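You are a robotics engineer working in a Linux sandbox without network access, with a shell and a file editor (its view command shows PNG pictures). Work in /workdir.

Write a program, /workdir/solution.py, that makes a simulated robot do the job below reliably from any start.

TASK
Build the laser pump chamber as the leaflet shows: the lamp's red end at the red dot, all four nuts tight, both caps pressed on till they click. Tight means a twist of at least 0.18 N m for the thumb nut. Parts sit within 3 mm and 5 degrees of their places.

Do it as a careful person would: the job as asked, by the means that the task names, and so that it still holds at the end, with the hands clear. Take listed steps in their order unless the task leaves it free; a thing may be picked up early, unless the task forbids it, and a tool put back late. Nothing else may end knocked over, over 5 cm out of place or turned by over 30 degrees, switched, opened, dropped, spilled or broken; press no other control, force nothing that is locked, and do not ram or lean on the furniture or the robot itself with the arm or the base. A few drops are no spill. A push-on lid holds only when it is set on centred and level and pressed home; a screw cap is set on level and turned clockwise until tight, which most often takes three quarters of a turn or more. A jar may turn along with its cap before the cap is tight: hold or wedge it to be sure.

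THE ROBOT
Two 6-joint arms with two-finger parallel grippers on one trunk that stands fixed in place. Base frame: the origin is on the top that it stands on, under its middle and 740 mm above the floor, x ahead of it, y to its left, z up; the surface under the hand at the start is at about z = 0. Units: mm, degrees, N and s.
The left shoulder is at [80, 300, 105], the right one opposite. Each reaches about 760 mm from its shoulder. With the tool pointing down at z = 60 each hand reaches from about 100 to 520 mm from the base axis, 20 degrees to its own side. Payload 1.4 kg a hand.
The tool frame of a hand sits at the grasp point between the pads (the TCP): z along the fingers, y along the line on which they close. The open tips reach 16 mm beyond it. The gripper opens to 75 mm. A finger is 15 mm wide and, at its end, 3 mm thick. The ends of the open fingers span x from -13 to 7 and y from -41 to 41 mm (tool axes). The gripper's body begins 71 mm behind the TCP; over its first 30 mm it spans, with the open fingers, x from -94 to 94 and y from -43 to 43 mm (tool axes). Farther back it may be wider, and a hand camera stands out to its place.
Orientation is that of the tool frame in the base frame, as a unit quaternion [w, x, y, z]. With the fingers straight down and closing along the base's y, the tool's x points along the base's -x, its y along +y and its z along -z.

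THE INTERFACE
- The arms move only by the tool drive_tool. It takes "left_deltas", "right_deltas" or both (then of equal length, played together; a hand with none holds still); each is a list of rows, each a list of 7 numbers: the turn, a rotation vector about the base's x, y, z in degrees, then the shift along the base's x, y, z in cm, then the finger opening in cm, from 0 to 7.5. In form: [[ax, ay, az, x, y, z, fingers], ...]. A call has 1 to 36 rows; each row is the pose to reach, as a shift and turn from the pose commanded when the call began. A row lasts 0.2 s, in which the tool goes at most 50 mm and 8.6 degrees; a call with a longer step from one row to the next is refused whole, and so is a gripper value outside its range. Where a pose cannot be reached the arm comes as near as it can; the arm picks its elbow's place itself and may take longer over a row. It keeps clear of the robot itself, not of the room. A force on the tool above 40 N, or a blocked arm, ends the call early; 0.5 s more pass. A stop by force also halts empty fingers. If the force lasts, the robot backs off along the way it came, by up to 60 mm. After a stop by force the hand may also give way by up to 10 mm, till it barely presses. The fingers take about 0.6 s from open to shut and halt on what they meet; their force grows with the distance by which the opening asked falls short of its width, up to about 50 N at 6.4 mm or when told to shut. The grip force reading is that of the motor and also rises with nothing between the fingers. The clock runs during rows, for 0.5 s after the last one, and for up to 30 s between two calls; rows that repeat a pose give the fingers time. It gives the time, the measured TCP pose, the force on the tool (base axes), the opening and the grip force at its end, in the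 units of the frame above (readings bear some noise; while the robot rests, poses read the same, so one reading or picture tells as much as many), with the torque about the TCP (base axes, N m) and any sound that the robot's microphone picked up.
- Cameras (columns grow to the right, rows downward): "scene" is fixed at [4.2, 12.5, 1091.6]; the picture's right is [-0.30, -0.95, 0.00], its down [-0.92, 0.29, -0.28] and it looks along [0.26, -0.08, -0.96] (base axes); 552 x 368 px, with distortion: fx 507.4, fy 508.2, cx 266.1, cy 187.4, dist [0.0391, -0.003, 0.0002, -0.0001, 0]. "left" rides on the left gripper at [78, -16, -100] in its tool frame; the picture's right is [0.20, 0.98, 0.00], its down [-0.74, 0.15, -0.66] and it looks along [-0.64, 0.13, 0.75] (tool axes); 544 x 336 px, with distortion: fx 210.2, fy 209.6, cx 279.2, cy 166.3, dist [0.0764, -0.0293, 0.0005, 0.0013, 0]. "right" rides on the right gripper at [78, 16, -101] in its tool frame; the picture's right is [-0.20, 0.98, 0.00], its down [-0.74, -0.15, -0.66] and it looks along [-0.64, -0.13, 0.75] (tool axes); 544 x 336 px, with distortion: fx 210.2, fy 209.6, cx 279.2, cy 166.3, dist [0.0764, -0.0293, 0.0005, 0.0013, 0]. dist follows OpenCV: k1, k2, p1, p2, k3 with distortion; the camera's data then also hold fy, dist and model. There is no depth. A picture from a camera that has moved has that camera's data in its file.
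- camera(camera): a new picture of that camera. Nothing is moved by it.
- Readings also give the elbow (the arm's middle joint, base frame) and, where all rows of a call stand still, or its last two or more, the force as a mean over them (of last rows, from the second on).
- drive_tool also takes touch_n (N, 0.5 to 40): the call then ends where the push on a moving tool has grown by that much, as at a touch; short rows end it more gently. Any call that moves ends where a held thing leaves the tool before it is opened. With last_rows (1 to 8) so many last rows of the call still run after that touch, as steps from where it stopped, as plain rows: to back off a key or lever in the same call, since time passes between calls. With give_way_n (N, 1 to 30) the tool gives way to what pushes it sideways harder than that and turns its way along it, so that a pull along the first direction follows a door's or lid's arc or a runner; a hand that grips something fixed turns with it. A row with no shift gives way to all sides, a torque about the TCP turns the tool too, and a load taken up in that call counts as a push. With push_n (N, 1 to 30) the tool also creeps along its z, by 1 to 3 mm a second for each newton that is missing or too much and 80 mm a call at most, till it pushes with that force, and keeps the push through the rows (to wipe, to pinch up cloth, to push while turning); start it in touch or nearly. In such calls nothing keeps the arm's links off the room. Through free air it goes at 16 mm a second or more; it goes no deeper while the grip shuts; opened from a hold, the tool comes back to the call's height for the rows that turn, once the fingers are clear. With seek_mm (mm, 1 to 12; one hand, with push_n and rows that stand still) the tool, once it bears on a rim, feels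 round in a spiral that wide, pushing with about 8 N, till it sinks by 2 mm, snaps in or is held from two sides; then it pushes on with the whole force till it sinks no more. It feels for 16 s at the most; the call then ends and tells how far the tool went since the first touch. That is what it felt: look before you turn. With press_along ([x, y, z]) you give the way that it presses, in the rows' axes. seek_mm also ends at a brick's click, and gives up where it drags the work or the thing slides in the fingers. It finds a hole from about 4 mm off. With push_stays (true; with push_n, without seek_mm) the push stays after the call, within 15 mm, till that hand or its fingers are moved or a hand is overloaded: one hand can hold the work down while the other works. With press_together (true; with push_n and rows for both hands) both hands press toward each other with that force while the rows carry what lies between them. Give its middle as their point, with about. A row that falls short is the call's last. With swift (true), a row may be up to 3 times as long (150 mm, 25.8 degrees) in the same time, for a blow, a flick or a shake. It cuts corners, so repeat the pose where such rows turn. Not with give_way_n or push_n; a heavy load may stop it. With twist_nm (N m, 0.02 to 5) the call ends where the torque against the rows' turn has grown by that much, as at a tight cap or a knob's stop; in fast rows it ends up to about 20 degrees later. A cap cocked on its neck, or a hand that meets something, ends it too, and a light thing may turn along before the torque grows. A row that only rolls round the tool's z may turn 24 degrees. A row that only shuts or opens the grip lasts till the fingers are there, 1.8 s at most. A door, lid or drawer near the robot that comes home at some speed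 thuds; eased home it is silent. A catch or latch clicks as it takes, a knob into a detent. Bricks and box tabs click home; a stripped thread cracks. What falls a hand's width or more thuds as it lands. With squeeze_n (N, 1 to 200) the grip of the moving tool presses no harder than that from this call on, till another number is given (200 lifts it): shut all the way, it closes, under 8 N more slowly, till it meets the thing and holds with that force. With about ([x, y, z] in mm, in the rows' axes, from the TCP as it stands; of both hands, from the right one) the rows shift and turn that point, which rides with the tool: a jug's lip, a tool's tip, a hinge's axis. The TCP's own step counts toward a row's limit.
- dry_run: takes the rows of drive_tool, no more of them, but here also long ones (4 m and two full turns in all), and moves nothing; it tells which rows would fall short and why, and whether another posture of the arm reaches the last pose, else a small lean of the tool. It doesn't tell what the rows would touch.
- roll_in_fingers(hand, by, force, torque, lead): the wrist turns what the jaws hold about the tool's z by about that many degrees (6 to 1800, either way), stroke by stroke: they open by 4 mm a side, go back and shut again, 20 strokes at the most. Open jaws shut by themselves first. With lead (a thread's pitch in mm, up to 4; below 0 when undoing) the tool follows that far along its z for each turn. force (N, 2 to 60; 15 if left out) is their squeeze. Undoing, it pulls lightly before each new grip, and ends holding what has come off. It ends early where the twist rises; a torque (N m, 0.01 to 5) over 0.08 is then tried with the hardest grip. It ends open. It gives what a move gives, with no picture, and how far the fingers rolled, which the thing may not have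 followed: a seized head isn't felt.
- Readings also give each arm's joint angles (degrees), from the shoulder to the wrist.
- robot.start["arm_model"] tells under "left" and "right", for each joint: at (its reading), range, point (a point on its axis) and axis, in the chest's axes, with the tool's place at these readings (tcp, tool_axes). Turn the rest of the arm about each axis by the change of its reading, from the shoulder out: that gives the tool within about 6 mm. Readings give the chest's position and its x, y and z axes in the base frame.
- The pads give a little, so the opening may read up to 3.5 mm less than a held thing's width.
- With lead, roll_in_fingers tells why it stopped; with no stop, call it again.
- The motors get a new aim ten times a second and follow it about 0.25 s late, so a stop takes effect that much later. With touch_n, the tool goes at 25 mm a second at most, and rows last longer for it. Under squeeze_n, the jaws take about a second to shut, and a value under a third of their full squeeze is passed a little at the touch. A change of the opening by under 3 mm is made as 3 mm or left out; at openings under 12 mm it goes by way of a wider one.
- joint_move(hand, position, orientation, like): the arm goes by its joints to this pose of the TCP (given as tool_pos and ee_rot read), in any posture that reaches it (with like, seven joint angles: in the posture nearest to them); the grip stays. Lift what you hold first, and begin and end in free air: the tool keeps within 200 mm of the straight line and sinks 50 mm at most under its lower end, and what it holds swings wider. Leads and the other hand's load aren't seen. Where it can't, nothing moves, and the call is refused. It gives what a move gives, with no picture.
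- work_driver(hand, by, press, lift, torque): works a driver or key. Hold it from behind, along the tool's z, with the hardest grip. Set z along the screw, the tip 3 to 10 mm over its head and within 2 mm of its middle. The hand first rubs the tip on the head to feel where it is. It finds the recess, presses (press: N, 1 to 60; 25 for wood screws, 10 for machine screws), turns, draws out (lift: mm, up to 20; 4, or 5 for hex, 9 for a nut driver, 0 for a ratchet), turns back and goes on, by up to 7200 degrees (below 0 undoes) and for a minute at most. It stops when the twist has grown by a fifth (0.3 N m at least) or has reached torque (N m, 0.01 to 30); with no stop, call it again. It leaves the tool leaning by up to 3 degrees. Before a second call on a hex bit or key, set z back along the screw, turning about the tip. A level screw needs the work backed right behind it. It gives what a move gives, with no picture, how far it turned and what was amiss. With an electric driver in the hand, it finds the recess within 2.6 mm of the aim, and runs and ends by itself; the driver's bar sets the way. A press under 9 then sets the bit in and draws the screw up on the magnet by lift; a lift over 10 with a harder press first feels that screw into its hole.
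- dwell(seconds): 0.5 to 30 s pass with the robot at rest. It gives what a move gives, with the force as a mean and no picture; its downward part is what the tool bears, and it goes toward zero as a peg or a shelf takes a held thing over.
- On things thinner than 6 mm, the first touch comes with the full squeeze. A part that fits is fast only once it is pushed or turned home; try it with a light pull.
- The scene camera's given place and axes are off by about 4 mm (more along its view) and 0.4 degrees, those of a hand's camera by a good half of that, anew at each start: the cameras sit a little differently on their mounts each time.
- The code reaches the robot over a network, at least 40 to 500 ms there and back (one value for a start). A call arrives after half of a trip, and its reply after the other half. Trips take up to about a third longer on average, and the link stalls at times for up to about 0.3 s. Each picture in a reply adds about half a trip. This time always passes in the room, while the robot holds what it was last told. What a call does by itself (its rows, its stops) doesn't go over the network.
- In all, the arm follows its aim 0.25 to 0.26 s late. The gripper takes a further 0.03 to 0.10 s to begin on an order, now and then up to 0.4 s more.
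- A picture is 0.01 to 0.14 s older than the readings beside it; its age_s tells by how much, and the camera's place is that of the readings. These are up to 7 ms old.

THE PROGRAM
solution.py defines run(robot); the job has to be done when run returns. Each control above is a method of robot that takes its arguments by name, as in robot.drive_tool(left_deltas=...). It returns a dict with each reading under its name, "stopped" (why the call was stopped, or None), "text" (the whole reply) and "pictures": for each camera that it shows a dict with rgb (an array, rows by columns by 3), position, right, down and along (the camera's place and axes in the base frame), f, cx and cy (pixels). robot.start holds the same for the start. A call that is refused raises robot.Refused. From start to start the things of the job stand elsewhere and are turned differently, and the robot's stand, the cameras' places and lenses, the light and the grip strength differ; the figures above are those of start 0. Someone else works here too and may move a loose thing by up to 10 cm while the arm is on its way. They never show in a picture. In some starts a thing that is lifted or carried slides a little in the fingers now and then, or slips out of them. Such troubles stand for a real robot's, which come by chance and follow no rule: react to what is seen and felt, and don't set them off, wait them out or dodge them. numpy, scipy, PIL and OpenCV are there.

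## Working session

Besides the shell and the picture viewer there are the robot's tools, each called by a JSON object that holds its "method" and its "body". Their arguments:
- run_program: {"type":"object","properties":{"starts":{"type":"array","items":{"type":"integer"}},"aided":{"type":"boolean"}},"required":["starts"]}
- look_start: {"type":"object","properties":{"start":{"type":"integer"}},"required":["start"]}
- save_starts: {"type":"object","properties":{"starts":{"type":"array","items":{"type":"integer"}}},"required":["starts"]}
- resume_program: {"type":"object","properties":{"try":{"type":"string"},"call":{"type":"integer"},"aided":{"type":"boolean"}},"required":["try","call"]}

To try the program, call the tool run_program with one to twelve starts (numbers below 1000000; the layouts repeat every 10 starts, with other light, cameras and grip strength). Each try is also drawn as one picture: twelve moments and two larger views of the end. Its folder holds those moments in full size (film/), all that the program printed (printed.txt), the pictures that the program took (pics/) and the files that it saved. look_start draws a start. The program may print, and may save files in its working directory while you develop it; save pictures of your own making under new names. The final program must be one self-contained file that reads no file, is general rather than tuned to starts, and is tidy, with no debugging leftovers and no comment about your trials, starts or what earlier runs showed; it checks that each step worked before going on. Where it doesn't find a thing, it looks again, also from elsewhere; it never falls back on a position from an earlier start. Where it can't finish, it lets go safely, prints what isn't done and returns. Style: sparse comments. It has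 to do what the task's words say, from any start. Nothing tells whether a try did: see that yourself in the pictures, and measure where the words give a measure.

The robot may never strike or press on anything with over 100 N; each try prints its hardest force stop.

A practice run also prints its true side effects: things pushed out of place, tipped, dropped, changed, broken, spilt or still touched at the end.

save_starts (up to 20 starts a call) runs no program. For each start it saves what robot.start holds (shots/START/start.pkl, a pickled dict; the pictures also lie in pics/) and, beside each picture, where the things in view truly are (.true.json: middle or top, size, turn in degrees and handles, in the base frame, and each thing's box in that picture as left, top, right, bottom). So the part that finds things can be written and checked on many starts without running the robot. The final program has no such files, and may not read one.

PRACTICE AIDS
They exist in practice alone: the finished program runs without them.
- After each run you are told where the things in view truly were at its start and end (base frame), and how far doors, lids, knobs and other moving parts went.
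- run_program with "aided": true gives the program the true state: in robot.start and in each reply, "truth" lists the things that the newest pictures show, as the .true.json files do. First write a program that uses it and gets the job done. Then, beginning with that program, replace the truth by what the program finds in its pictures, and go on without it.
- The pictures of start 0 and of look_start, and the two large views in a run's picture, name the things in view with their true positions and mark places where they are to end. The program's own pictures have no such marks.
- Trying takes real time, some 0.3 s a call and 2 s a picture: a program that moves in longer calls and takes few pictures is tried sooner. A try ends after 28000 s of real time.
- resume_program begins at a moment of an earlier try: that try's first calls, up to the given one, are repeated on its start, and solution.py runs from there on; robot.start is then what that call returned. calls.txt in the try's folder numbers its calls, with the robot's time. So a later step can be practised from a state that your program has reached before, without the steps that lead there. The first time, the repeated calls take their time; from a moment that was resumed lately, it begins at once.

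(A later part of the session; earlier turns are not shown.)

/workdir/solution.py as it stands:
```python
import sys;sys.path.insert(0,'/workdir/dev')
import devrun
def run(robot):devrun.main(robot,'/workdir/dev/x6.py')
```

View /workdir/v/a.png

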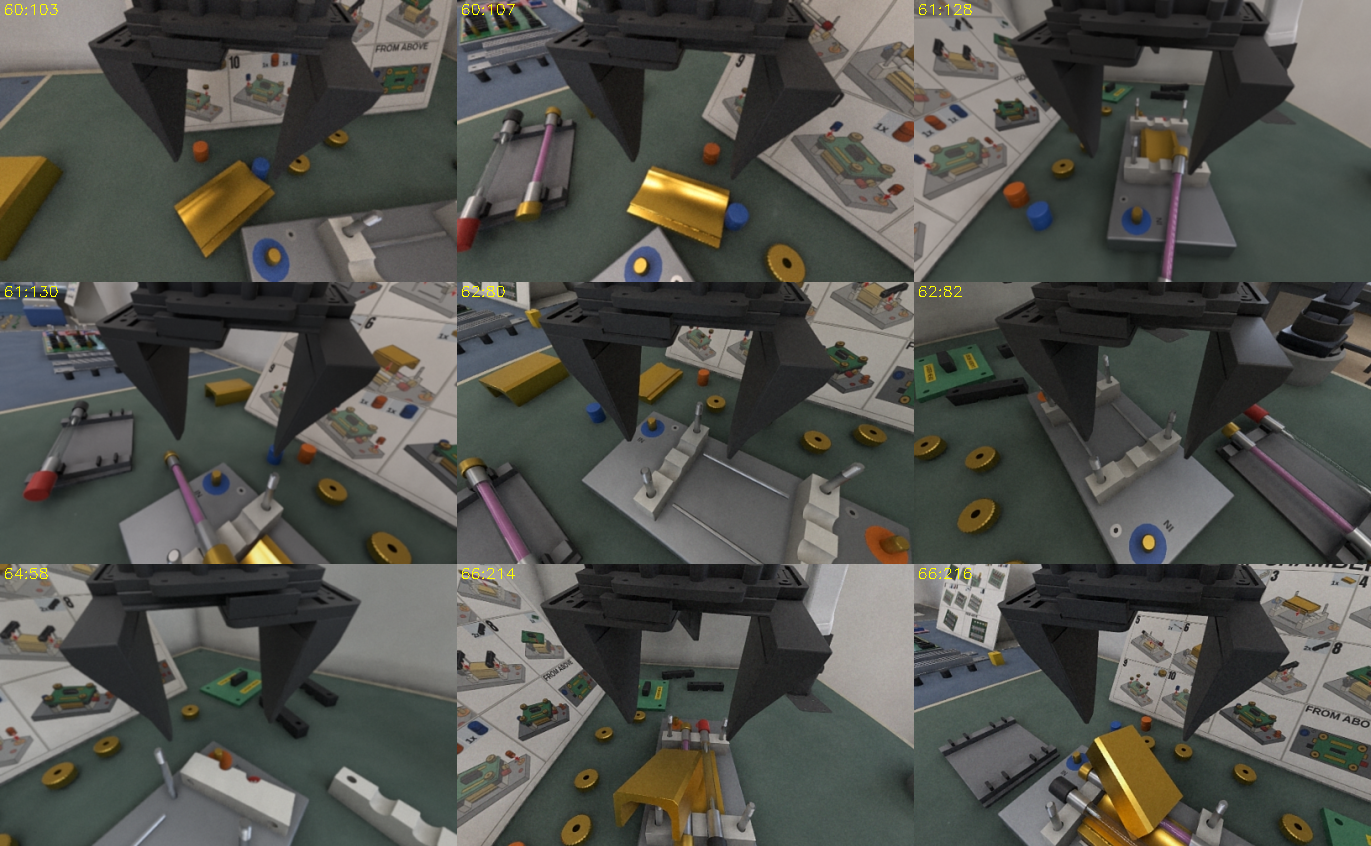

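```bash
cd /workdir && ls dev && wc -l dev/p*.py && cat dev/build.py && cat sol.sh
```

```text
__pycache__
build.py
bundle.py
collect.py
d1.py
devrun.py
ed.py
kin.py
lab.py
models0.py
models1.py
p1_geom.py
p2_vis.py
p3_kin.py
p4_arm.py
p5_world.py
p6_job.py
st.py
sv.py
tr.py
vis.py
vw.py
x1.py
x2.py
x3.py
x4.py
x5.py
x6.py
z.py
  380 dev/p1_geom.py
  207 dev/p2_vis.py
   96 dev/p3_kin.py
  163 dev/p4_arm.py
  212 dev/p5_world.py
  612 dev/p6_job.py
 1670 total
"""concatenate the pieces into solution.py without the dev-only calls"""
import ast,glob,re,sys
DEV={'note','shot','checkpoint'}
src=''.join(open(f).read() for f in sorted(glob.glob('/workdir/dev/p[0-9]_*.py')))
def dev(n):
    if isinstance(n,ast.Expr) and isinstance(n.value,ast.Call) and getattr(n.value.func,'id',None) in DEV:return True
    return isinstance(n,(ast.If,ast.For)) and not n.orelse and all(dev(b) for b in n.body)
drop=set()
for n in ast.walk(ast.parse(src)):
    if isinstance(n,ast.stmt) and dev(n):drop|=set(range(n.lineno,n.end_lineno+1))
out=''.join(l for i,l in enumerate(src.splitlines(True),1) if i not in drop)
ast.parse(out)
assert not re.search(r'\b(note|shot|checkpoint|truth)\(',out)
open(sys.argv[1] if len(sys.argv)>1 else '/workdir/solution.py','w').write(out)
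print(len(out.splitlines()),'lines; longest',max(map(len,out.splitlines())))
#!/bin/bash
# sol.sh [run call [extra]] : write the dev stub
cd /workdir
echo "import sys;sys.path.insert(0,'/workdir/dev')
import devrun" > solution.py
if [ -z "$1" ]; then echo "def run(robot):devrun.main(robot)" >> solution.py
else echo "def run(robot):devrun.main(robot,${3:-None},('$1',$2))" >> solution.py; fi
```

```bash
cd /workdir && cat dev/p1_geom.py dev/p2*.py
```

```text
"""Assembles the laser pump chamber with two arms, guided by their hand cameras.

Every part has an edge model that is fitted to the pictures. The base plate serves as the
reference from which the errors of the arms' own pose readings are learnt.
"""
import collections
import contextlib
import copy
import functools
import itertools
import math

import cv2
import numpy as np
from scipy.optimize import least_squares
from scipy.spatial import ConvexHull
from scipy.spatial.transform import Rotation

UP = np.array([0.0, 0.0, 1.0])
DOWN = np.diag([-1.0, 1.0, -1.0, 1.0])
RANDOM = np.random.default_rng(0)


# ---------------------------------------------------------------- frames

def frame(rot=np.eye(3), pos=(0, 0, 0)):
    m = np.eye(4)
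    m[:3, :3], m[:3, 3] = rot, pos
    return m


def turn(degrees):
    return cv2.Rodrigues(np.radians(np.asarray(degrees, float)))[0]


def angles(rot):
    return Rotation.from_matrix(rot).as_rotvec(degrees=True)


def twist(x):
    return frame(turn(x[3:6]), x[:3])


def at(x, y, z=0.0, yaw=0.0):
    return twist([x, y, z, 0, 0, yaw])


def nudge(m, x):
    """Shifts a frame by x[:3] and turns it about its own origin by x[3:], in the outer axes."""
    return frame(turn(x[3:6]) @ m[:3, :3], m[:3, 3] + x[:3])


def offset(a, b):
    """The nudge that takes frame a to frame b."""
    return np.concatenate([b[..., :3, 3] - a[..., :3, 3],
                           angles(b[..., :3, :3] @ a[..., :3, :3].swapaxes(-1, -2))], -1)


def raised(m, dz):
    return at(0, 0, dz) @ m


def tilt(m):
    return math.degrees(math.acos(np.clip(m[2, 2], -1, 1)))


def inv(m):
    return frame(m[:3, :3].T, -m[:3, :3].T @ m[:3, 3])


def apply(m, points):
    return np.asarray(points, float) @ m[:3, :3].T + m[:3, 3]


def unit(v):
    v = np.asarray(v, float)
    return v / np.maximum(np.linalg.norm(v, axis=-1, keepdims=True), 1e-9)


def norm(v):
    return float(np.linalg.norm(v))


def yaw_of(m):
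    return math.degrees(math.atan2(-m[0, 1], m[1, 1]))


def corners(lo, hi):
    return np.array(list(itertools.product(*zip(lo, hi))), float)


def tool_pose(x, y, z, yaw=0.0, pitch=0.0):
    """Fingers down; yaw 0 closes along y, and pitch swings the tips away from the camera."""
    return at(x, y, z, yaw) @ twist([0, 0, 0, 0, -pitch, 0]) @ DOWN


# ---------------------------------------------------------------- shapes

class Shape:
    """Sampled edges for fitting, and convex solids for occlusion and clearance."""

    def __init__(self, step=3.0):
        self.step = step
        self.samples = np.zeros((0, 12))  # point, tangent, normals of the two faces
        self.tubes, self.solids = [], []
        self.corners = np.zeros((0, 3))

    def line(self, a, b, n1, n2, trim=1.0):
        a, b = np.array(a, float), np.array(b, float)
        length = norm(b - a)
        if length > 2 * trim + 0.2:
            n = max(1, round(length / self.step))
            ts = (trim + (length - 2 * trim) * (np.arange(n) + 0.5) / n) / length
            self.samples = np.vstack([self.samples] + [np.r_[a + (b - a) * t, unit(b - a), n1, n2] for t in ts])
        return self

    def ring(self, centre, radius, n, axis=UP, rim=False):
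        spokes = self.spokes(axis, n)
        rows = [np.r_[centre + radius * e, np.cross(axis, e), axis, e if rim else axis] for e in spokes]
        self.samples = np.vstack([self.samples] + rows)
        return self

    @staticmethod
    def spokes(axis, n):
        u = unit(np.cross(axis, [0.3, 0.5, 0.81]))
        t = np.arange(n) * 2 * math.pi / n
        return np.outer(np.cos(t), u) + np.outer(np.sin(t), np.cross(axis, u))

    def solid(self, points):
        points = np.array(points, float)
        self.solids.append((np.unique(ConvexHull(points).equations.round(4), axis=0), points))
        self.corners = np.vstack([self.corners, points])
        return self

    def block(self, lo, hi):
        return self.solid(corners(lo, hi))

    def cylinder(self, a, b, radius, ends=(True, True), n=20, opaque=True):
        a, b = np.array(a, float), np.array(b, float)
        axis = unit(b - a)
        for end, sign, shown in zip((a, b), (-1, 1), ends):
            if shown:
                self.ring(end, radius, n, sign * axis, rim=True)
        self.tubes.append((a + axis, b - axis, radius, max(2, round(norm(b - a) / self.step))))
        if opaque:
            self.solid([end + radius * e for end in (a, b) for e in self.spokes(axis, 12)])
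        return self

    def prism(self, profile, half, smooth=()):
        """Edges of an (x, z) profile, given anticlockwise, drawn out along y."""
        points = np.array([(x, 0, z) for x, z in profile], float)
        along = unit(np.roll(points, -1, 0) - points)
        normals = np.c_[along[:, 2], np.zeros(len(points)), -along[:, 0]]
        y = np.array([0, 1.0, 0])
        for i, p in enumerate(points):
            j = (i + 1) % len(points)
            if i not in smooth:
                self.line(p - half * y, p + half * y, normals[i - 1], normals[i])
            for s in (-1, 1):
                self.line(p + s * half * y, points[j] + s * half * y, normals[i], s * y,
                          0 if i in smooth or j in smooth else 1)
        return self

    def box(self, x, y, z0, z1):
        return self.prism([(-x, z0), (x, z0), (x, z1), (-x, z1)], y).block((-x, -y, z0), (x, y, z1))

    def edges(self, eye):
        """Points and tangents of the edges that can be seen from eye."""
        s = self.samples
        to_eye = unit(eye - s[:, :3])
        s = s[np.maximum((to_eye * s[:, 6:9]).sum(1), (to_eye * s[:, 9:]).sum(1)) > 0.08]
        points, tangents = [s[:, :3]], [s[:, 3:6]]
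        for a, b, radius, n in self.tubes:
            axis = unit(b - a)
            out = eye - a - axis * ((eye - a) @ axis)
            k = radius / max(norm(out), 1e-6)
            for side in (-1, 1) if k < 0.9 else ():
                rim = radius * (unit(out) * k + side * np.cross(axis, unit(out)) * math.sqrt(1 - k * k))
                points.append(a + rim + np.outer((np.arange(n) + 0.5) / n, b - a))
                tangents.append(np.tile(axis, (n, 1)))
        points, tangents = np.vstack(points), np.vstack(tangents)
        seen = ~self.hides(eye, points, -0.35)
        return points[seen], tangents[seen]

    def hides(self, eye, points, grow):
        hidden = np.zeros(len(points), bool)
        for planes, _ in self.solids:
            rate = (points - eye) @ planes[:, :3].T
            t = (grow - planes[:, :3] @ eye - planes[:, 3]) / np.where(np.abs(rate) < 1e-9, 1e-9, rate)
            enter, leave = np.where(rate < 0, t, 0).max(1), np.where(rate >= 0, t, 1).min(1)
            hidden |= np.maximum(enter, 0) < np.minimum(leave, 1)
        return hidden


# Base frame: the middle of the plate's top. Parts stand on their origin; tubes lie through theirs.
PLATE, STUD_TOP, THREAD_FOOT, PORT_TOP = 20.2, 59.2, 46.6, 14.0
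STUDS = [(36, -54), (-36, 54), (36, 54), (-36, -54)]
SPOTS = {'blue': (30, 107, 0), 'orange': (30, -107, 0), 'red': (-13, -107, 0)}


def base_shape():
    s = Shape(4).block((-54.5, -124.5, -PLATE), (54.5, 124.5, -1.25))
    for e in (-1, 1):
        s.line((54.5 * e, -124.5, -1.25), (54.5 * e, 124.5, -1.25), (e, 0, 0), UP)
        s.line((-54.5, 124.5 * e, -1.25), (54.5, 124.5 * e, -1.25), (0, e, 0), UP)
        s.ring((30, 107 * e, 0), 13.85, 28).ring((44, 85 * e, 0), 1.65, 8)
        s.cylinder((30, 107 * e, 0), (30, 107 * e, 13.8), 3.9, (False, True), 12)
    for x, y in STUDS:
        s.cylinder((x, y, 0), (x, y, STUD_TOP - 1), 2.95, (False, False))
        s.ring((x, y, STUD_TOP), 1.9, 10, rim=True)
    return s.ring(SPOTS['red'], 7.87, 24)


def bar_shape(height, notched_top):
    level, sign = (height, -1) if notched_top else (0, 1)
    notches = [(c - 6.5 * math.cos(t), level + sign * 6.5 * math.sin(t))
               for c in (-13, 13) for t in np.linspace(0, math.pi, 7)]
    if notched_top:
        profile, first = [(-46, 0), (46, 0), (46, height)] + notches[::-1] + [(-46, height)], 4
    else:
        profile, first = [(-46, 0)] + notches + [(46, 0), (46, height), (-46, height)], 2
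    s = Shape(2.5).prism(profile, 9, [first + i + j for i in (0, 7) for j in range(5)])
    s.block((-46, -9, 0 if notched_top else 6.5), (46, 9, height - 6.5 if notched_top else height))
    for a, b in ((-46, -19.5), (-6.5, 6.5), (19.5, 46)):
        s.block((a, -9, 0), (b, 9, height))
    for x in (-36, 36):
        s.ring((x, 0, height), 3.5, 14).ring((x, 0, 0), 3.5, 14, -UP)
    return s


def cover_shape():
    s = Shape(3).box(48, 66, 0, 7.8).box(6.6, 21.6, 7.8, 25.3)
    for x, y in STUDS:
        s.ring((x, y, 7.8), 3.7, 14)
    for e in (-1, 1):
        label = [(22 * e, -30.1, 7.8), (34.1 * e, -30.1, 7.8), (34.1 * e, 30.1, 7.8), (22 * e, 30.1, 7.8)]
        for i in range(4):
            s.line(label[i - 1], label[i], UP, UP)
    return s


def flat_shape():
    trough = [(20.7 * t, 8.7 + 5.4 * t * t) for t in np.linspace(1, -1, 7)]
    s = Shape(3).prism([(-27, 0), (27, 0), (27, 10), (20.7, 10)] + trough + [(-20.7, 10), (-27, 10)], 44, range(5, 10))
    for e in (-1, 1):
        s.block((20.7 * e, -44, 0), (27 * e, 44, 10))
        s.solid([(x * e, y, z) for x, z in ((0, 0), (0, 8.2), (20.7, 13), (20.7, 0)) for y in (-44, 44)])
    return s


def arch_shape():
    inner = [(-21.4, 0), (-21.4, 14), (-18.4, 21.2), (-11.3, 24.2)]
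    outer = [(27, 0), (27, 26.7), (23.6, 30.4)]
    profile = inner + [(-x, z) for x, z in inner[::-1]] + outer + [(-x, z) for x, z in outer[::-1]]
    s = Shape(3).prism(profile, 43.7, range(1, 7))
    s.solid([(x * e, y, z) for e in (-1, 1) for x, z in [(27, 24.2)] + outer[1:] for y in (-44, 44)])
    return s.block((21.4, -44, 0), (27, 44, 24.2)).block((-21.4, -44, 0), (-27, 44, 24.2))


def tube_shape(half, core):
    s = Shape(2.5)
    for e in (-1, 1):
        s.cylinder((0, 64.7 * e, 0), (0, half * e, 0), 8.45)
        s.cylinder((0, 42.6 * e, 0), (0, 64.7 * e, 0), 5.95, (True, False))
    return s.cylinder((0, -42.6, 0), (0, 42.6, 0), core, (False, False))


def nut_shape():
    s = Shape(2).cylinder((0, 0, 4.7), (0, 0, 13.5), 12.85, n=28).cylinder((0, 0, 0), (0, 0, 4.7), 6.5, (False, False))
    s.solid([z * UP + radius * e for z, radius in ((13, 13.2), (15, 12.3)) for e in s.spokes(UP, 12)])
    s.ring((0, 0, 0), 6.5, 20, -UP).ring((0, 0, 0), 3.1, 16, -UP)
    return s.ring((0, 0, 15), 12, 28).ring((0, 0, 15), 3.1, 16)


def cap_shape():
    return Shape(2).cylinder((0, 0, 0.2), (0, 0, 21.3), 8.85, n=24).ring((0, 0, 0.2), 5.3, 18, -UP)


def finger_edges(gap):
    """The outline of both fingers as a hand camera sees it while they are wide open."""
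    s = Shape(2.5)
    outline = [(6.27, 23.26, -48.98), (6.45, 7.49, -11.45), (6.13, 2.88, 15.8), (6.38, 0.1, 15.78), None,
               (1.72, 0.26, 16.42), (-4.62, 0.1, 15.94), (-17.46, 0.14, 1.88), (-47.9, 2.2, -31.5)]
    for e in (-1, 1):
        for a, b in zip(outline, outline[1:]):
            if a and b:
                s.line(*((np.array([a, b]) + [0, gap / 2, 0]) * [1, e, 1]), (1, 0, 0), (1, 0, 0), 0.8)
    return s


def hand_solids(gap):
    """Convex pieces of the gripper, in the tool frame."""
    levels = [(16.2, -4.8, 3), (-10, -28.5, 7.5), (-52, -66, 25.5), (-71, -66, 25.5)]
    pieces = [[(x, e * (gap / 2 + y), z) for z, back, thick in pair for x in (back, 6.8) for y in (0, thick)]
              for e in (-1, 1) for pair in zip(levels, levels[1:])]
    pieces.append(corners((-80, -56, -68), (14, 56, -130)))
    return np.array(pieces, float)


def cloud(pieces, spacing):
    """Points all over the faces of six-sided pieces, each given by its corners."""
    points = []
    for piece in np.reshape(pieces, (-1, 2, 2, 2, 3)):
        counts = [2 + int(np.linalg.norm(np.diff(piece, axis=i), axis=-1).max() / spacing) for i in range(3)]
        u, v, w = (g.reshape(-1, 1) for g in np.meshgrid(*(np.linspace(0, 1, n) for n in counts)))
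        weights = np.hstack([a * b * c for a in (1 - u, u) for b in (1 - v, v) for c in (1 - w, w)])
        points.append(weights[(weights == 0).any(1)] @ piece.reshape(8, 3))
    return np.vstack(points)


@functools.lru_cache(None)
def hand_points(gap):
    front = [corners((-94, -56, -67), (14, 56, -70)), corners((14, -42, -72), (104, 42, -75))]
    behind = [corners((-94, -56, -85), (14, 56, -130)), corners((14, -42, -90), (104, 42, -130)),
              corners((-84, -40, -150), (-4, 40, -200))]
    return np.vstack([cloud(hand_solids(gap)[:-1], 6), cloud(front, 7), cloud(behind, 25)])


# ---------------------------------------------------------------- parts

class Kind:
    """What is known of a sort of part.

    patches: boxes inside it, each of one colour. grips: where the fingertips go, the hand's yaw
    and the width. catches: heights over its seat at which it may catch. axis: the one that it is round about.
    """

    def __init__(self, name, shape, patches, grips, catches, axis=None, two_way=True, squeeze=45, depth=0):
        self.name, self.shape, self.grips, self.catches = name, shape, grips, catches
        self.axis, self.squeeze, self.entry, self.depth = axis, squeeze, catches[0], depth
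        self.patches = [(colour, corners(lo, hi)) for colour, lo, hi in patches]
        self.spins = [at(0, 0, 0, a) for a in range(0, 360, 15 if axis == 2 else 180 if two_way else 360)]
        self.points = cloud([corners(shape.corners.min(0), shape.corners.max(0))], 8)
        self.middle, self.size = self.points.mean(0), np.ptp(self.points, axis=0)
        rolls = [frame(turn([a, 0, 0])) for a in ((0, 90, 180) if self.size[1] < 30 else (0,))]
        self.lies = [at(0, 0, 20)] * (axis == 1) + [raised(m, -apply(m, self.points)[:, 2].min()) for m in rolls]

    def is_toppled(self, pose):
        return self.axis != 1 and tilt(pose) > 50

    def patches_at(self, pose):
        if self.axis is not None or not self.is_toppled(pose):
            return self.patches
        up, half = pose[2, :3].round(), self.size / 2 - 1
        return [(self.patches[0][0], self.middle + 0.8 * up * half + corners(-half, half) * (1 - 0.8 * np.abs(up)))]

    def align(self, pose, like):
        """Of all the frames that describe this pose, the one nearest to another."""
        poses = [pose @ spin for spin in self.spins]
        if self.axis is not None:
            i, j = (self.axis + 1) % 3, (self.axis + 2) % 3
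            for k, m in enumerate(poses):
                r = m[:3, :3].T @ like[:3, :3]
                spin = math.degrees(math.atan2(r[j, i] - r[i, j], r[i, i] + r[j, j]))
                poses[k] = m @ frame(turn(spin * np.eye(3)[self.axis]))
        return min(poses, key=lambda m: norm(offset(m, like)[3:]))


SADDLE = Kind('saddle', bar_shape(24, True), [('white', (-45, -8, 20), (45, 8, 24))],
              [((x, 0, 7), 0, 18) for x in (0, -20, 20)], (STUD_TOP, THREAD_FOOT))
CLAMP = Kind('clamp', bar_shape(18, False), [('black', (-45, -8, 3), (45, 8, 17))],
             [((39, 0, 4), 0, 18), ((37, 0, 4), 0, 18)], (STUD_TOP - 24, THREAD_FOOT - 24))
FLAT = Kind('flat reflector', flat_shape(), [('gold', (-26, -43, 2), (26, 43, 10))],
            [((0, y, 3.5), 90, 54) for y in (0, 8, 16, -8, -16)], (24,))
ARCH = Kind('arched reflector', arch_shape(), [('gold', (-26, -43, 20), (26, 43, 28))],
            [((0, y, 14), 90, 54) for y in (0, 8, -8)], (21, 14))
ROD = Kind('laser rod', tube_shape(76, 3.3),
           [('pink', (-3, -41, 0), (3, 41, 0))] + [('gold', (-7, 66 * e, -2), (7, 75 * e, 2)) for e in (-1, 1)],
           [((0, y, -5), 90, 10) for y in (0, 10, -10)], (8,), axis=1, squeeze=20)
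LAMP = Kind('lamp', tube_shape(86, 5),
            [('red', (-7, -85, -2), (7, -66, 2)), ('grey', (-5, -64, -1), (5, -44, 1)), ('grey', (-5, 44, -1), (5, 64, 1))],
            [((0, y, -5), 90, 10) for y in (0, 10, -10)], (8,), axis=1, two_way=False, squeeze=20)
COVER = Kind('cover', cover_shape(), [('green', (-47, -65, 2), (47, 65, 8))],
             [((0, 0, 11), 0, 44), ((0, 0, 11), 90, 14)], (STUD_TOP - 42, THREAD_FOOT - 42))
NUT = Kind('thumb nut', nut_shape(), [('gold', (-10, -10, 6), (10, 10, 14))], [((0, 0, 3), 0, 26)], (STUD_TOP - 50,),
           axis=2, depth=5)
CAPS = {colour: Kind(colour + ' cap', cap_shape(), [(colour, (-7, -7, 2), (7, 7, 21))], [((0, 0, 6), 0, 18)],
                     (PORT_TOP,), axis=2, depth=4) for colour in ('blue', 'orange')}
BASE = base_shape()
REST = Shape().block((-23, -65, -20), (23, 65, -14)).block((-23, 48, -20), (23, 65, 0)).block((-23, -65, -20), (23, -48, 0))


# ---------------------------------------------------------------- pictures

CELL = 3
GRID = np.mgrid[110:600:CELL, -500:460:CELL, 0:1].transpose(3, 1, 2, 0)[0].astype(float)


class View:
    """One picture of a hand camera, whose frame is pose."""

    def __init__(self, picture):
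        self.image = picture['rgb'].astype(np.float32)
        self.focal = np.array([picture['f'], picture.get('fy', picture['f'])])
        self.centre = np.array([picture['cx'], picture['cy']])
        self.dist = np.array(picture.get('dist', np.zeros(5)), float)
        self.free = np.zeros(self.image.shape[:2], bool)
        self.free[3:-3, 3:-3] = True
        self.pose, self.colours = np.eye(4), None

    def classify(self, grey):
        """Sorts the pixels by colour, given how a grey as bright as the table looks."""
        f = np.log(cv2.GaussianBlur(self.image, (0, 0), 0.8) + 4) - grey
        light, a, b = f.mean(2), f[..., 0] - f[..., 1], f[..., 2] - f[..., 1]
        plain = np.hypot(a, b) < 0.13
        self.colours = {
            'white': plain & (light > 0.55), 'grey': plain & (a > -0.07) & (light > -0.2),
            'black': (light < -0.42) & (a > -0.1) & (a < 0.15) & (b > -0.15),
            'gold': (a > -0.05) & (a < 0.2 - 0.25 * b) & (b < -0.42), 'orange': (a > 0.2 - 0.25 * b) & (b < -0.45),
            'red': (a > 0.55) & (b > -0.4), 'pink': (a > 0.12) & (b > 0.08),
            'blue': (a < -0.3) & (b > 0.42), 'green': (a < -0.32) & (b < -0.14)}

    def blobs(self, colour, z):
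        _, _, stats, middles = cv2.connectedComponentsWithStats((self.colours[colour] & self.free).astype(np.uint8))
        middles = middles[1:][stats[1:, 4] > 50]
        return self.on_level(middles, z) if len(middles) else []

    def from_above(self, layer, z):
        """A layer of the picture laid onto the table's grid at height z; 0.4 where nothing is seen."""
        points = apply(inv(self.pose), GRID + z * UP).astype(np.float32)
        pixels = self.project(points).astype(np.float32)
        pixels[(points[..., 2] < 30) | ((points * points).sum(2) > 430 ** 2)] = -9
        return cv2.remap(np.where(self.free, layer, 0.4).astype(np.float32), pixels, None, cv2.INTER_LINEAR,
                         borderValue=0.4)

    def search(self, kind, lie, count):
        """The likeliest places for a part that lies on the table like the frame lie."""
        if (self.colours[kind.patches[0][0]] & self.free).sum() < 40:
            return []
        boxes = [apply(lie, box) for _, box in kind.patches_at(lie)]
        maps = [np.minimum(*(self.from_above(self.colours[colour], z) for z in (box[:, 2].min(), box[:, 2].max())))
                for (colour, _), box in zip(kind.patches, boxes)]
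        cells = np.argwhere(cv2.blur(maps[0], (2, 2)) > 0.7)
        if len(cells) < 4:
            return []
        half = int(np.linalg.norm(np.vstack(boxes)[:, :2], axis=1).max() / CELL) + 5
        window = tuple(slice(max(lo - 2 * half, 0), hi + 2 * half) for lo, hi in zip(cells.min(0), cells.max(0)))
        grid = GRID[window]
        yaws = np.arange(0, 360 / (len(kind.spins) if abs(lie[2, 2]) > 0.9 else 1), 15 if half < 13 else 6)
        scores = np.zeros((len(yaws),) + grid.shape[:2], np.float32)
        for score, yaw in zip(scores, yaws):
            for layer, box in zip(maps, boxes):
                inner = np.zeros((2 * half + 1,) * 2, np.uint8)
                hull = cv2.convexHull((8 * (apply(at(0, 0, 0, yaw), box)[:, 1::-1] / CELL + half)).astype(np.int32))
                cv2.fillConvexPoly(inner, hull, 1, shift=3)
                band = cv2.dilate(inner, None, iterations=3) - cv2.dilate(inner, None)
                score += cv2.filter2D(layer[window], -1, inner / inner.sum() - band / band.sum()) / len(maps)
        found, best = [], scores.max(0)
        while len(found) < count and best.max() > 0.35:
            i, j = np.unravel_index(best.argmax(), best.shape)
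            place, pivot = at(*grid[i, j], yaws[scores[:, i, j].argmax()]), boxes[0].mean(0)
            spins = (0, -6, 6, -12, 12) if norm(pivot[:2]) > 30 else (0,)
            found.append([place @ at(*pivot, spin) @ at(*-pivot) @ lie for spin in spins])
            best[np.linalg.norm(grid - grid[i, j], axis=2) < 18] = 0
        return sum(found, [])

    def filling(self, kind, m):
        """The share of the part's patches that is in view, and the share of that in the right colour."""
        seen, right = [], []
        for colour, box in kind.patches_at(m):
            points = apply(inv(self.pose) @ m, cloud([box], 4))
            pixels = self.project(points)
            free = self.lookup(self.free, pixels) & (points[:, 2] > 15)
            seen.append(free.mean())
            right.append((self.lookup(self.colours[colour], pixels) & free).mean())
        return min(seen[0], np.mean(seen)), min(right[0] / (seen[0] + 1e-6), sum(right) / (sum(seen) + 1e-6))

    def distance(self, m):
        return norm(m[:3, 3] - self.pose[:3, 3])

    def hide(self, shape, m):
        self.free &= ~self.silhouette([points for _, points in shape.solids], m, 2)

    def project(self, points):
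        z = np.maximum(points[..., 2], 1e-3)
        x, y = points[..., 0] / z, points[..., 1] / z
        r = np.minimum(x * x + y * y, 2.6)
        k1, k2, p1, p2, k3 = self.dist
        g = 1 + r * (k1 + r * (k2 + r * k3))
        return np.stack([x * g + 2 * p1 * x * y + p2 * (r + 2 * x * x),
                         y * g + p1 * (r + 2 * y * y) + 2 * p2 * x * y], -1) * self.focal + self.centre

    def on_level(self, pixels, z):
        """Where the rays through these pixels meet a level plane, in the world."""
        k = np.array([[self.focal[0], 0, self.centre[0]], [0, self.focal[1], self.centre[1]], [0, 0, 1]])
        flat = cv2.undistortPoints(np.array(pixels, float).reshape(-1, 1, 2), k, self.dist).reshape(-1, 2)
        rays = np.c_[flat, np.ones(len(flat))] @ self.pose[:3, :3].T
        return self.pose[:3, 3] + rays * ((z - self.pose[2, 3]) / np.minimum(rays[:, 2:], -1e-3))

    def lookup(self, layer, pixels):
        h, w = self.free.shape
        i = np.clip(pixels.round(), 0, [w - 1, h - 1]).astype(int)
        return layer[i[..., 1], i[..., 0]]

    def silhouette(self, pieces, m, grow=0):
        mask = np.zeros(self.free.shape, np.uint8)
        for points in pieces:
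            points = apply(inv(self.pose) @ m, points)
            if points[:, 2].max() > 10:
                points[:, 2] = np.maximum(points[:, 2], 10)
                hull = cv2.convexHull((8 * self.project(points).clip(-3000, 3000)).astype(np.int32))
                cv2.fillConvexPoly(mask, hull, 1, shift=3)
        return (cv2.dilate(mask, np.ones((2 * grow + 1,) * 2, np.uint8)) if grow else mask) > 0

    def outline(self, shape, m, others):
        """A shape's visible edge points, their pixels and their normals; frames are in the camera's axes."""
        points, tangents = shape.edges(inv(m)[:3, 3])
        seen = apply(m, points)
        pixels = self.project(seen)
        step = self.project(apply(m, points + 0.2 * tangents)) - pixels
        ok = self.lookup(self.free, pixels) & (seen[:, 2] > 15)
        ok &= np.linalg.norm(step, axis=1) * seen[:, 2] > 0.05 * self.focal[0]
        for other, pose in others:
            back = inv(pose)
            ok[ok] = ~other.hides(back[:3, 3], apply(back, seen[ok]), -0.1)
        step = unit(step[ok])
        return points[ok], pixels[ok], np.c_[-step[:, 1], step[:, 0]]

    def outlines(self, items):
        """The outline of each fitted model in a list of (shape, frame, fitted); the rest only hide them."""
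        models = [(shape, inv(self.pose) @ m) for shape, m, _ in items]
        for i, (_, _, fitted) in enumerate(items):
            if fitted:
                outline = self.outline(*models[i], models[:i] + models[i + 1:])
                if len(outline[0]):
                    yield i, *outline

    def snap(self, pixels, normals, reach):
        """Distance along each normal to the likeliest image edge, and a weight for it."""
        k = np.arange(-reach - 1.5, reach + 1.6, 0.5)
        grid = pixels[:, None] + normals[:, None] * k[:, None]
        along = np.c_[normals[:, 1], -normals[:, 0]][:, None]
        line = sum(cv2.remap(self.image, (grid + a * along).astype(np.float32), None, cv2.INTER_CUBIC,
                             borderMode=cv2.BORDER_REPLICATE) for a in (-1.2, 0, 1.2)) / 3
        slope = np.linalg.norm(line[:, 3:-1] + line[:, 4:] - line[:, :-4] - line[:, 1:-3], axis=2) / 2
        before, mid, after, k = slope[:, :-2], slope[:, 1:-1], slope[:, 2:], k[3:-3]
        score = ((mid >= before) & (mid > after)) * mid / (mid + 25) * np.exp(-0.5 * (k / (0.7 * reach)) ** 2)
        rows, i = np.arange(len(pixels)), score.argmax(1)
        a, b, c = before[rows, i], mid[rows, i], after[rows, i]
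        found = score.max(1) > 0
        return found * (k[i] + 0.25 * (a - c) / np.minimum(a - 2 * b + c, -1e-6)), found * b * b / (b * b + 144)


def fit(views, items, sigma, reaches=(5, 3, 2, 2), start=None):
    """Finds the parameters x, near zero by sigma, that lay the models' edges on those of the pictures.

    items(x) lists the models. Returns x and the share of the edge points that match.
    """
    sigma = np.array(sigma, float)
    x = np.zeros(len(sigma)) if start is None else np.array(start, float)
    share = 0.0
    for reach in reaches:
        varied = [items(x + d) for d in 0.01 * np.eye(len(x))]
        rows = []
        for view in views:
            camera = inv(view.pose)
            for i, points, pixels, normals in view.outlines(items(x)):
                moved = np.array([view.project(apply(camera @ v[i][1], points)) - pixels for v in varied])
                rows.append((100 * (moved * normals).sum(2).T, *view.snap(pixels, normals, reach)))
        if sum(len(r[0]) for r in rows) < 12:
            return x, 0.0
        jac, error, weight = (np.concatenate(a) for a in zip(*rows))
        step = np.zeros(len(x))
        for scale in np.geomspace(reach / 2, max(0.45, reach / 5), 5):
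            w = weight / (1 + ((error - jac @ step) / scale) ** 2) ** 2 / 0.36
            step = np.linalg.solve(jac.T @ (jac * w[:, None]) + np.diag(sigma ** -2),
                                   jac.T @ (w * error) - x / sigma ** 2)
        x = x + step
        share = float((weight * np.exp(-0.5 * ((error - jac @ step) / 0.7) ** 2)).mean())
    return x, share


def best_fit(views, items, sigma, tries, reaches=(6, 4, 3, 2), enough=0.68):
    best = (np.zeros(len(sigma)), 0.0)
    for i in range(tries):
        start = RANDOM.normal(size=len(sigma)) * sigma * 0.6 * (i > 0)
        best = max(best, fit(views, items, sigma, reaches, start), key=lambda r: r[1])
        if best[1] > enough:
            break
    return fit(views, items, sigma, (2,), best[0])


def fit_part(views, kind, pose, sigma, others=(), tries=4, **options):
    """Fits a part near where it is thought to be. Returns its pose and how well the pictures agree."""
    hiding = [(shape, m, False) for shape, m in others]
    x, share = best_fit(views, lambda x: [(kind.shape, nudge(pose, x), True)] + hiding, sigma, tries, **options)
    return kind.align(nudge(pose, x), pose), share
```

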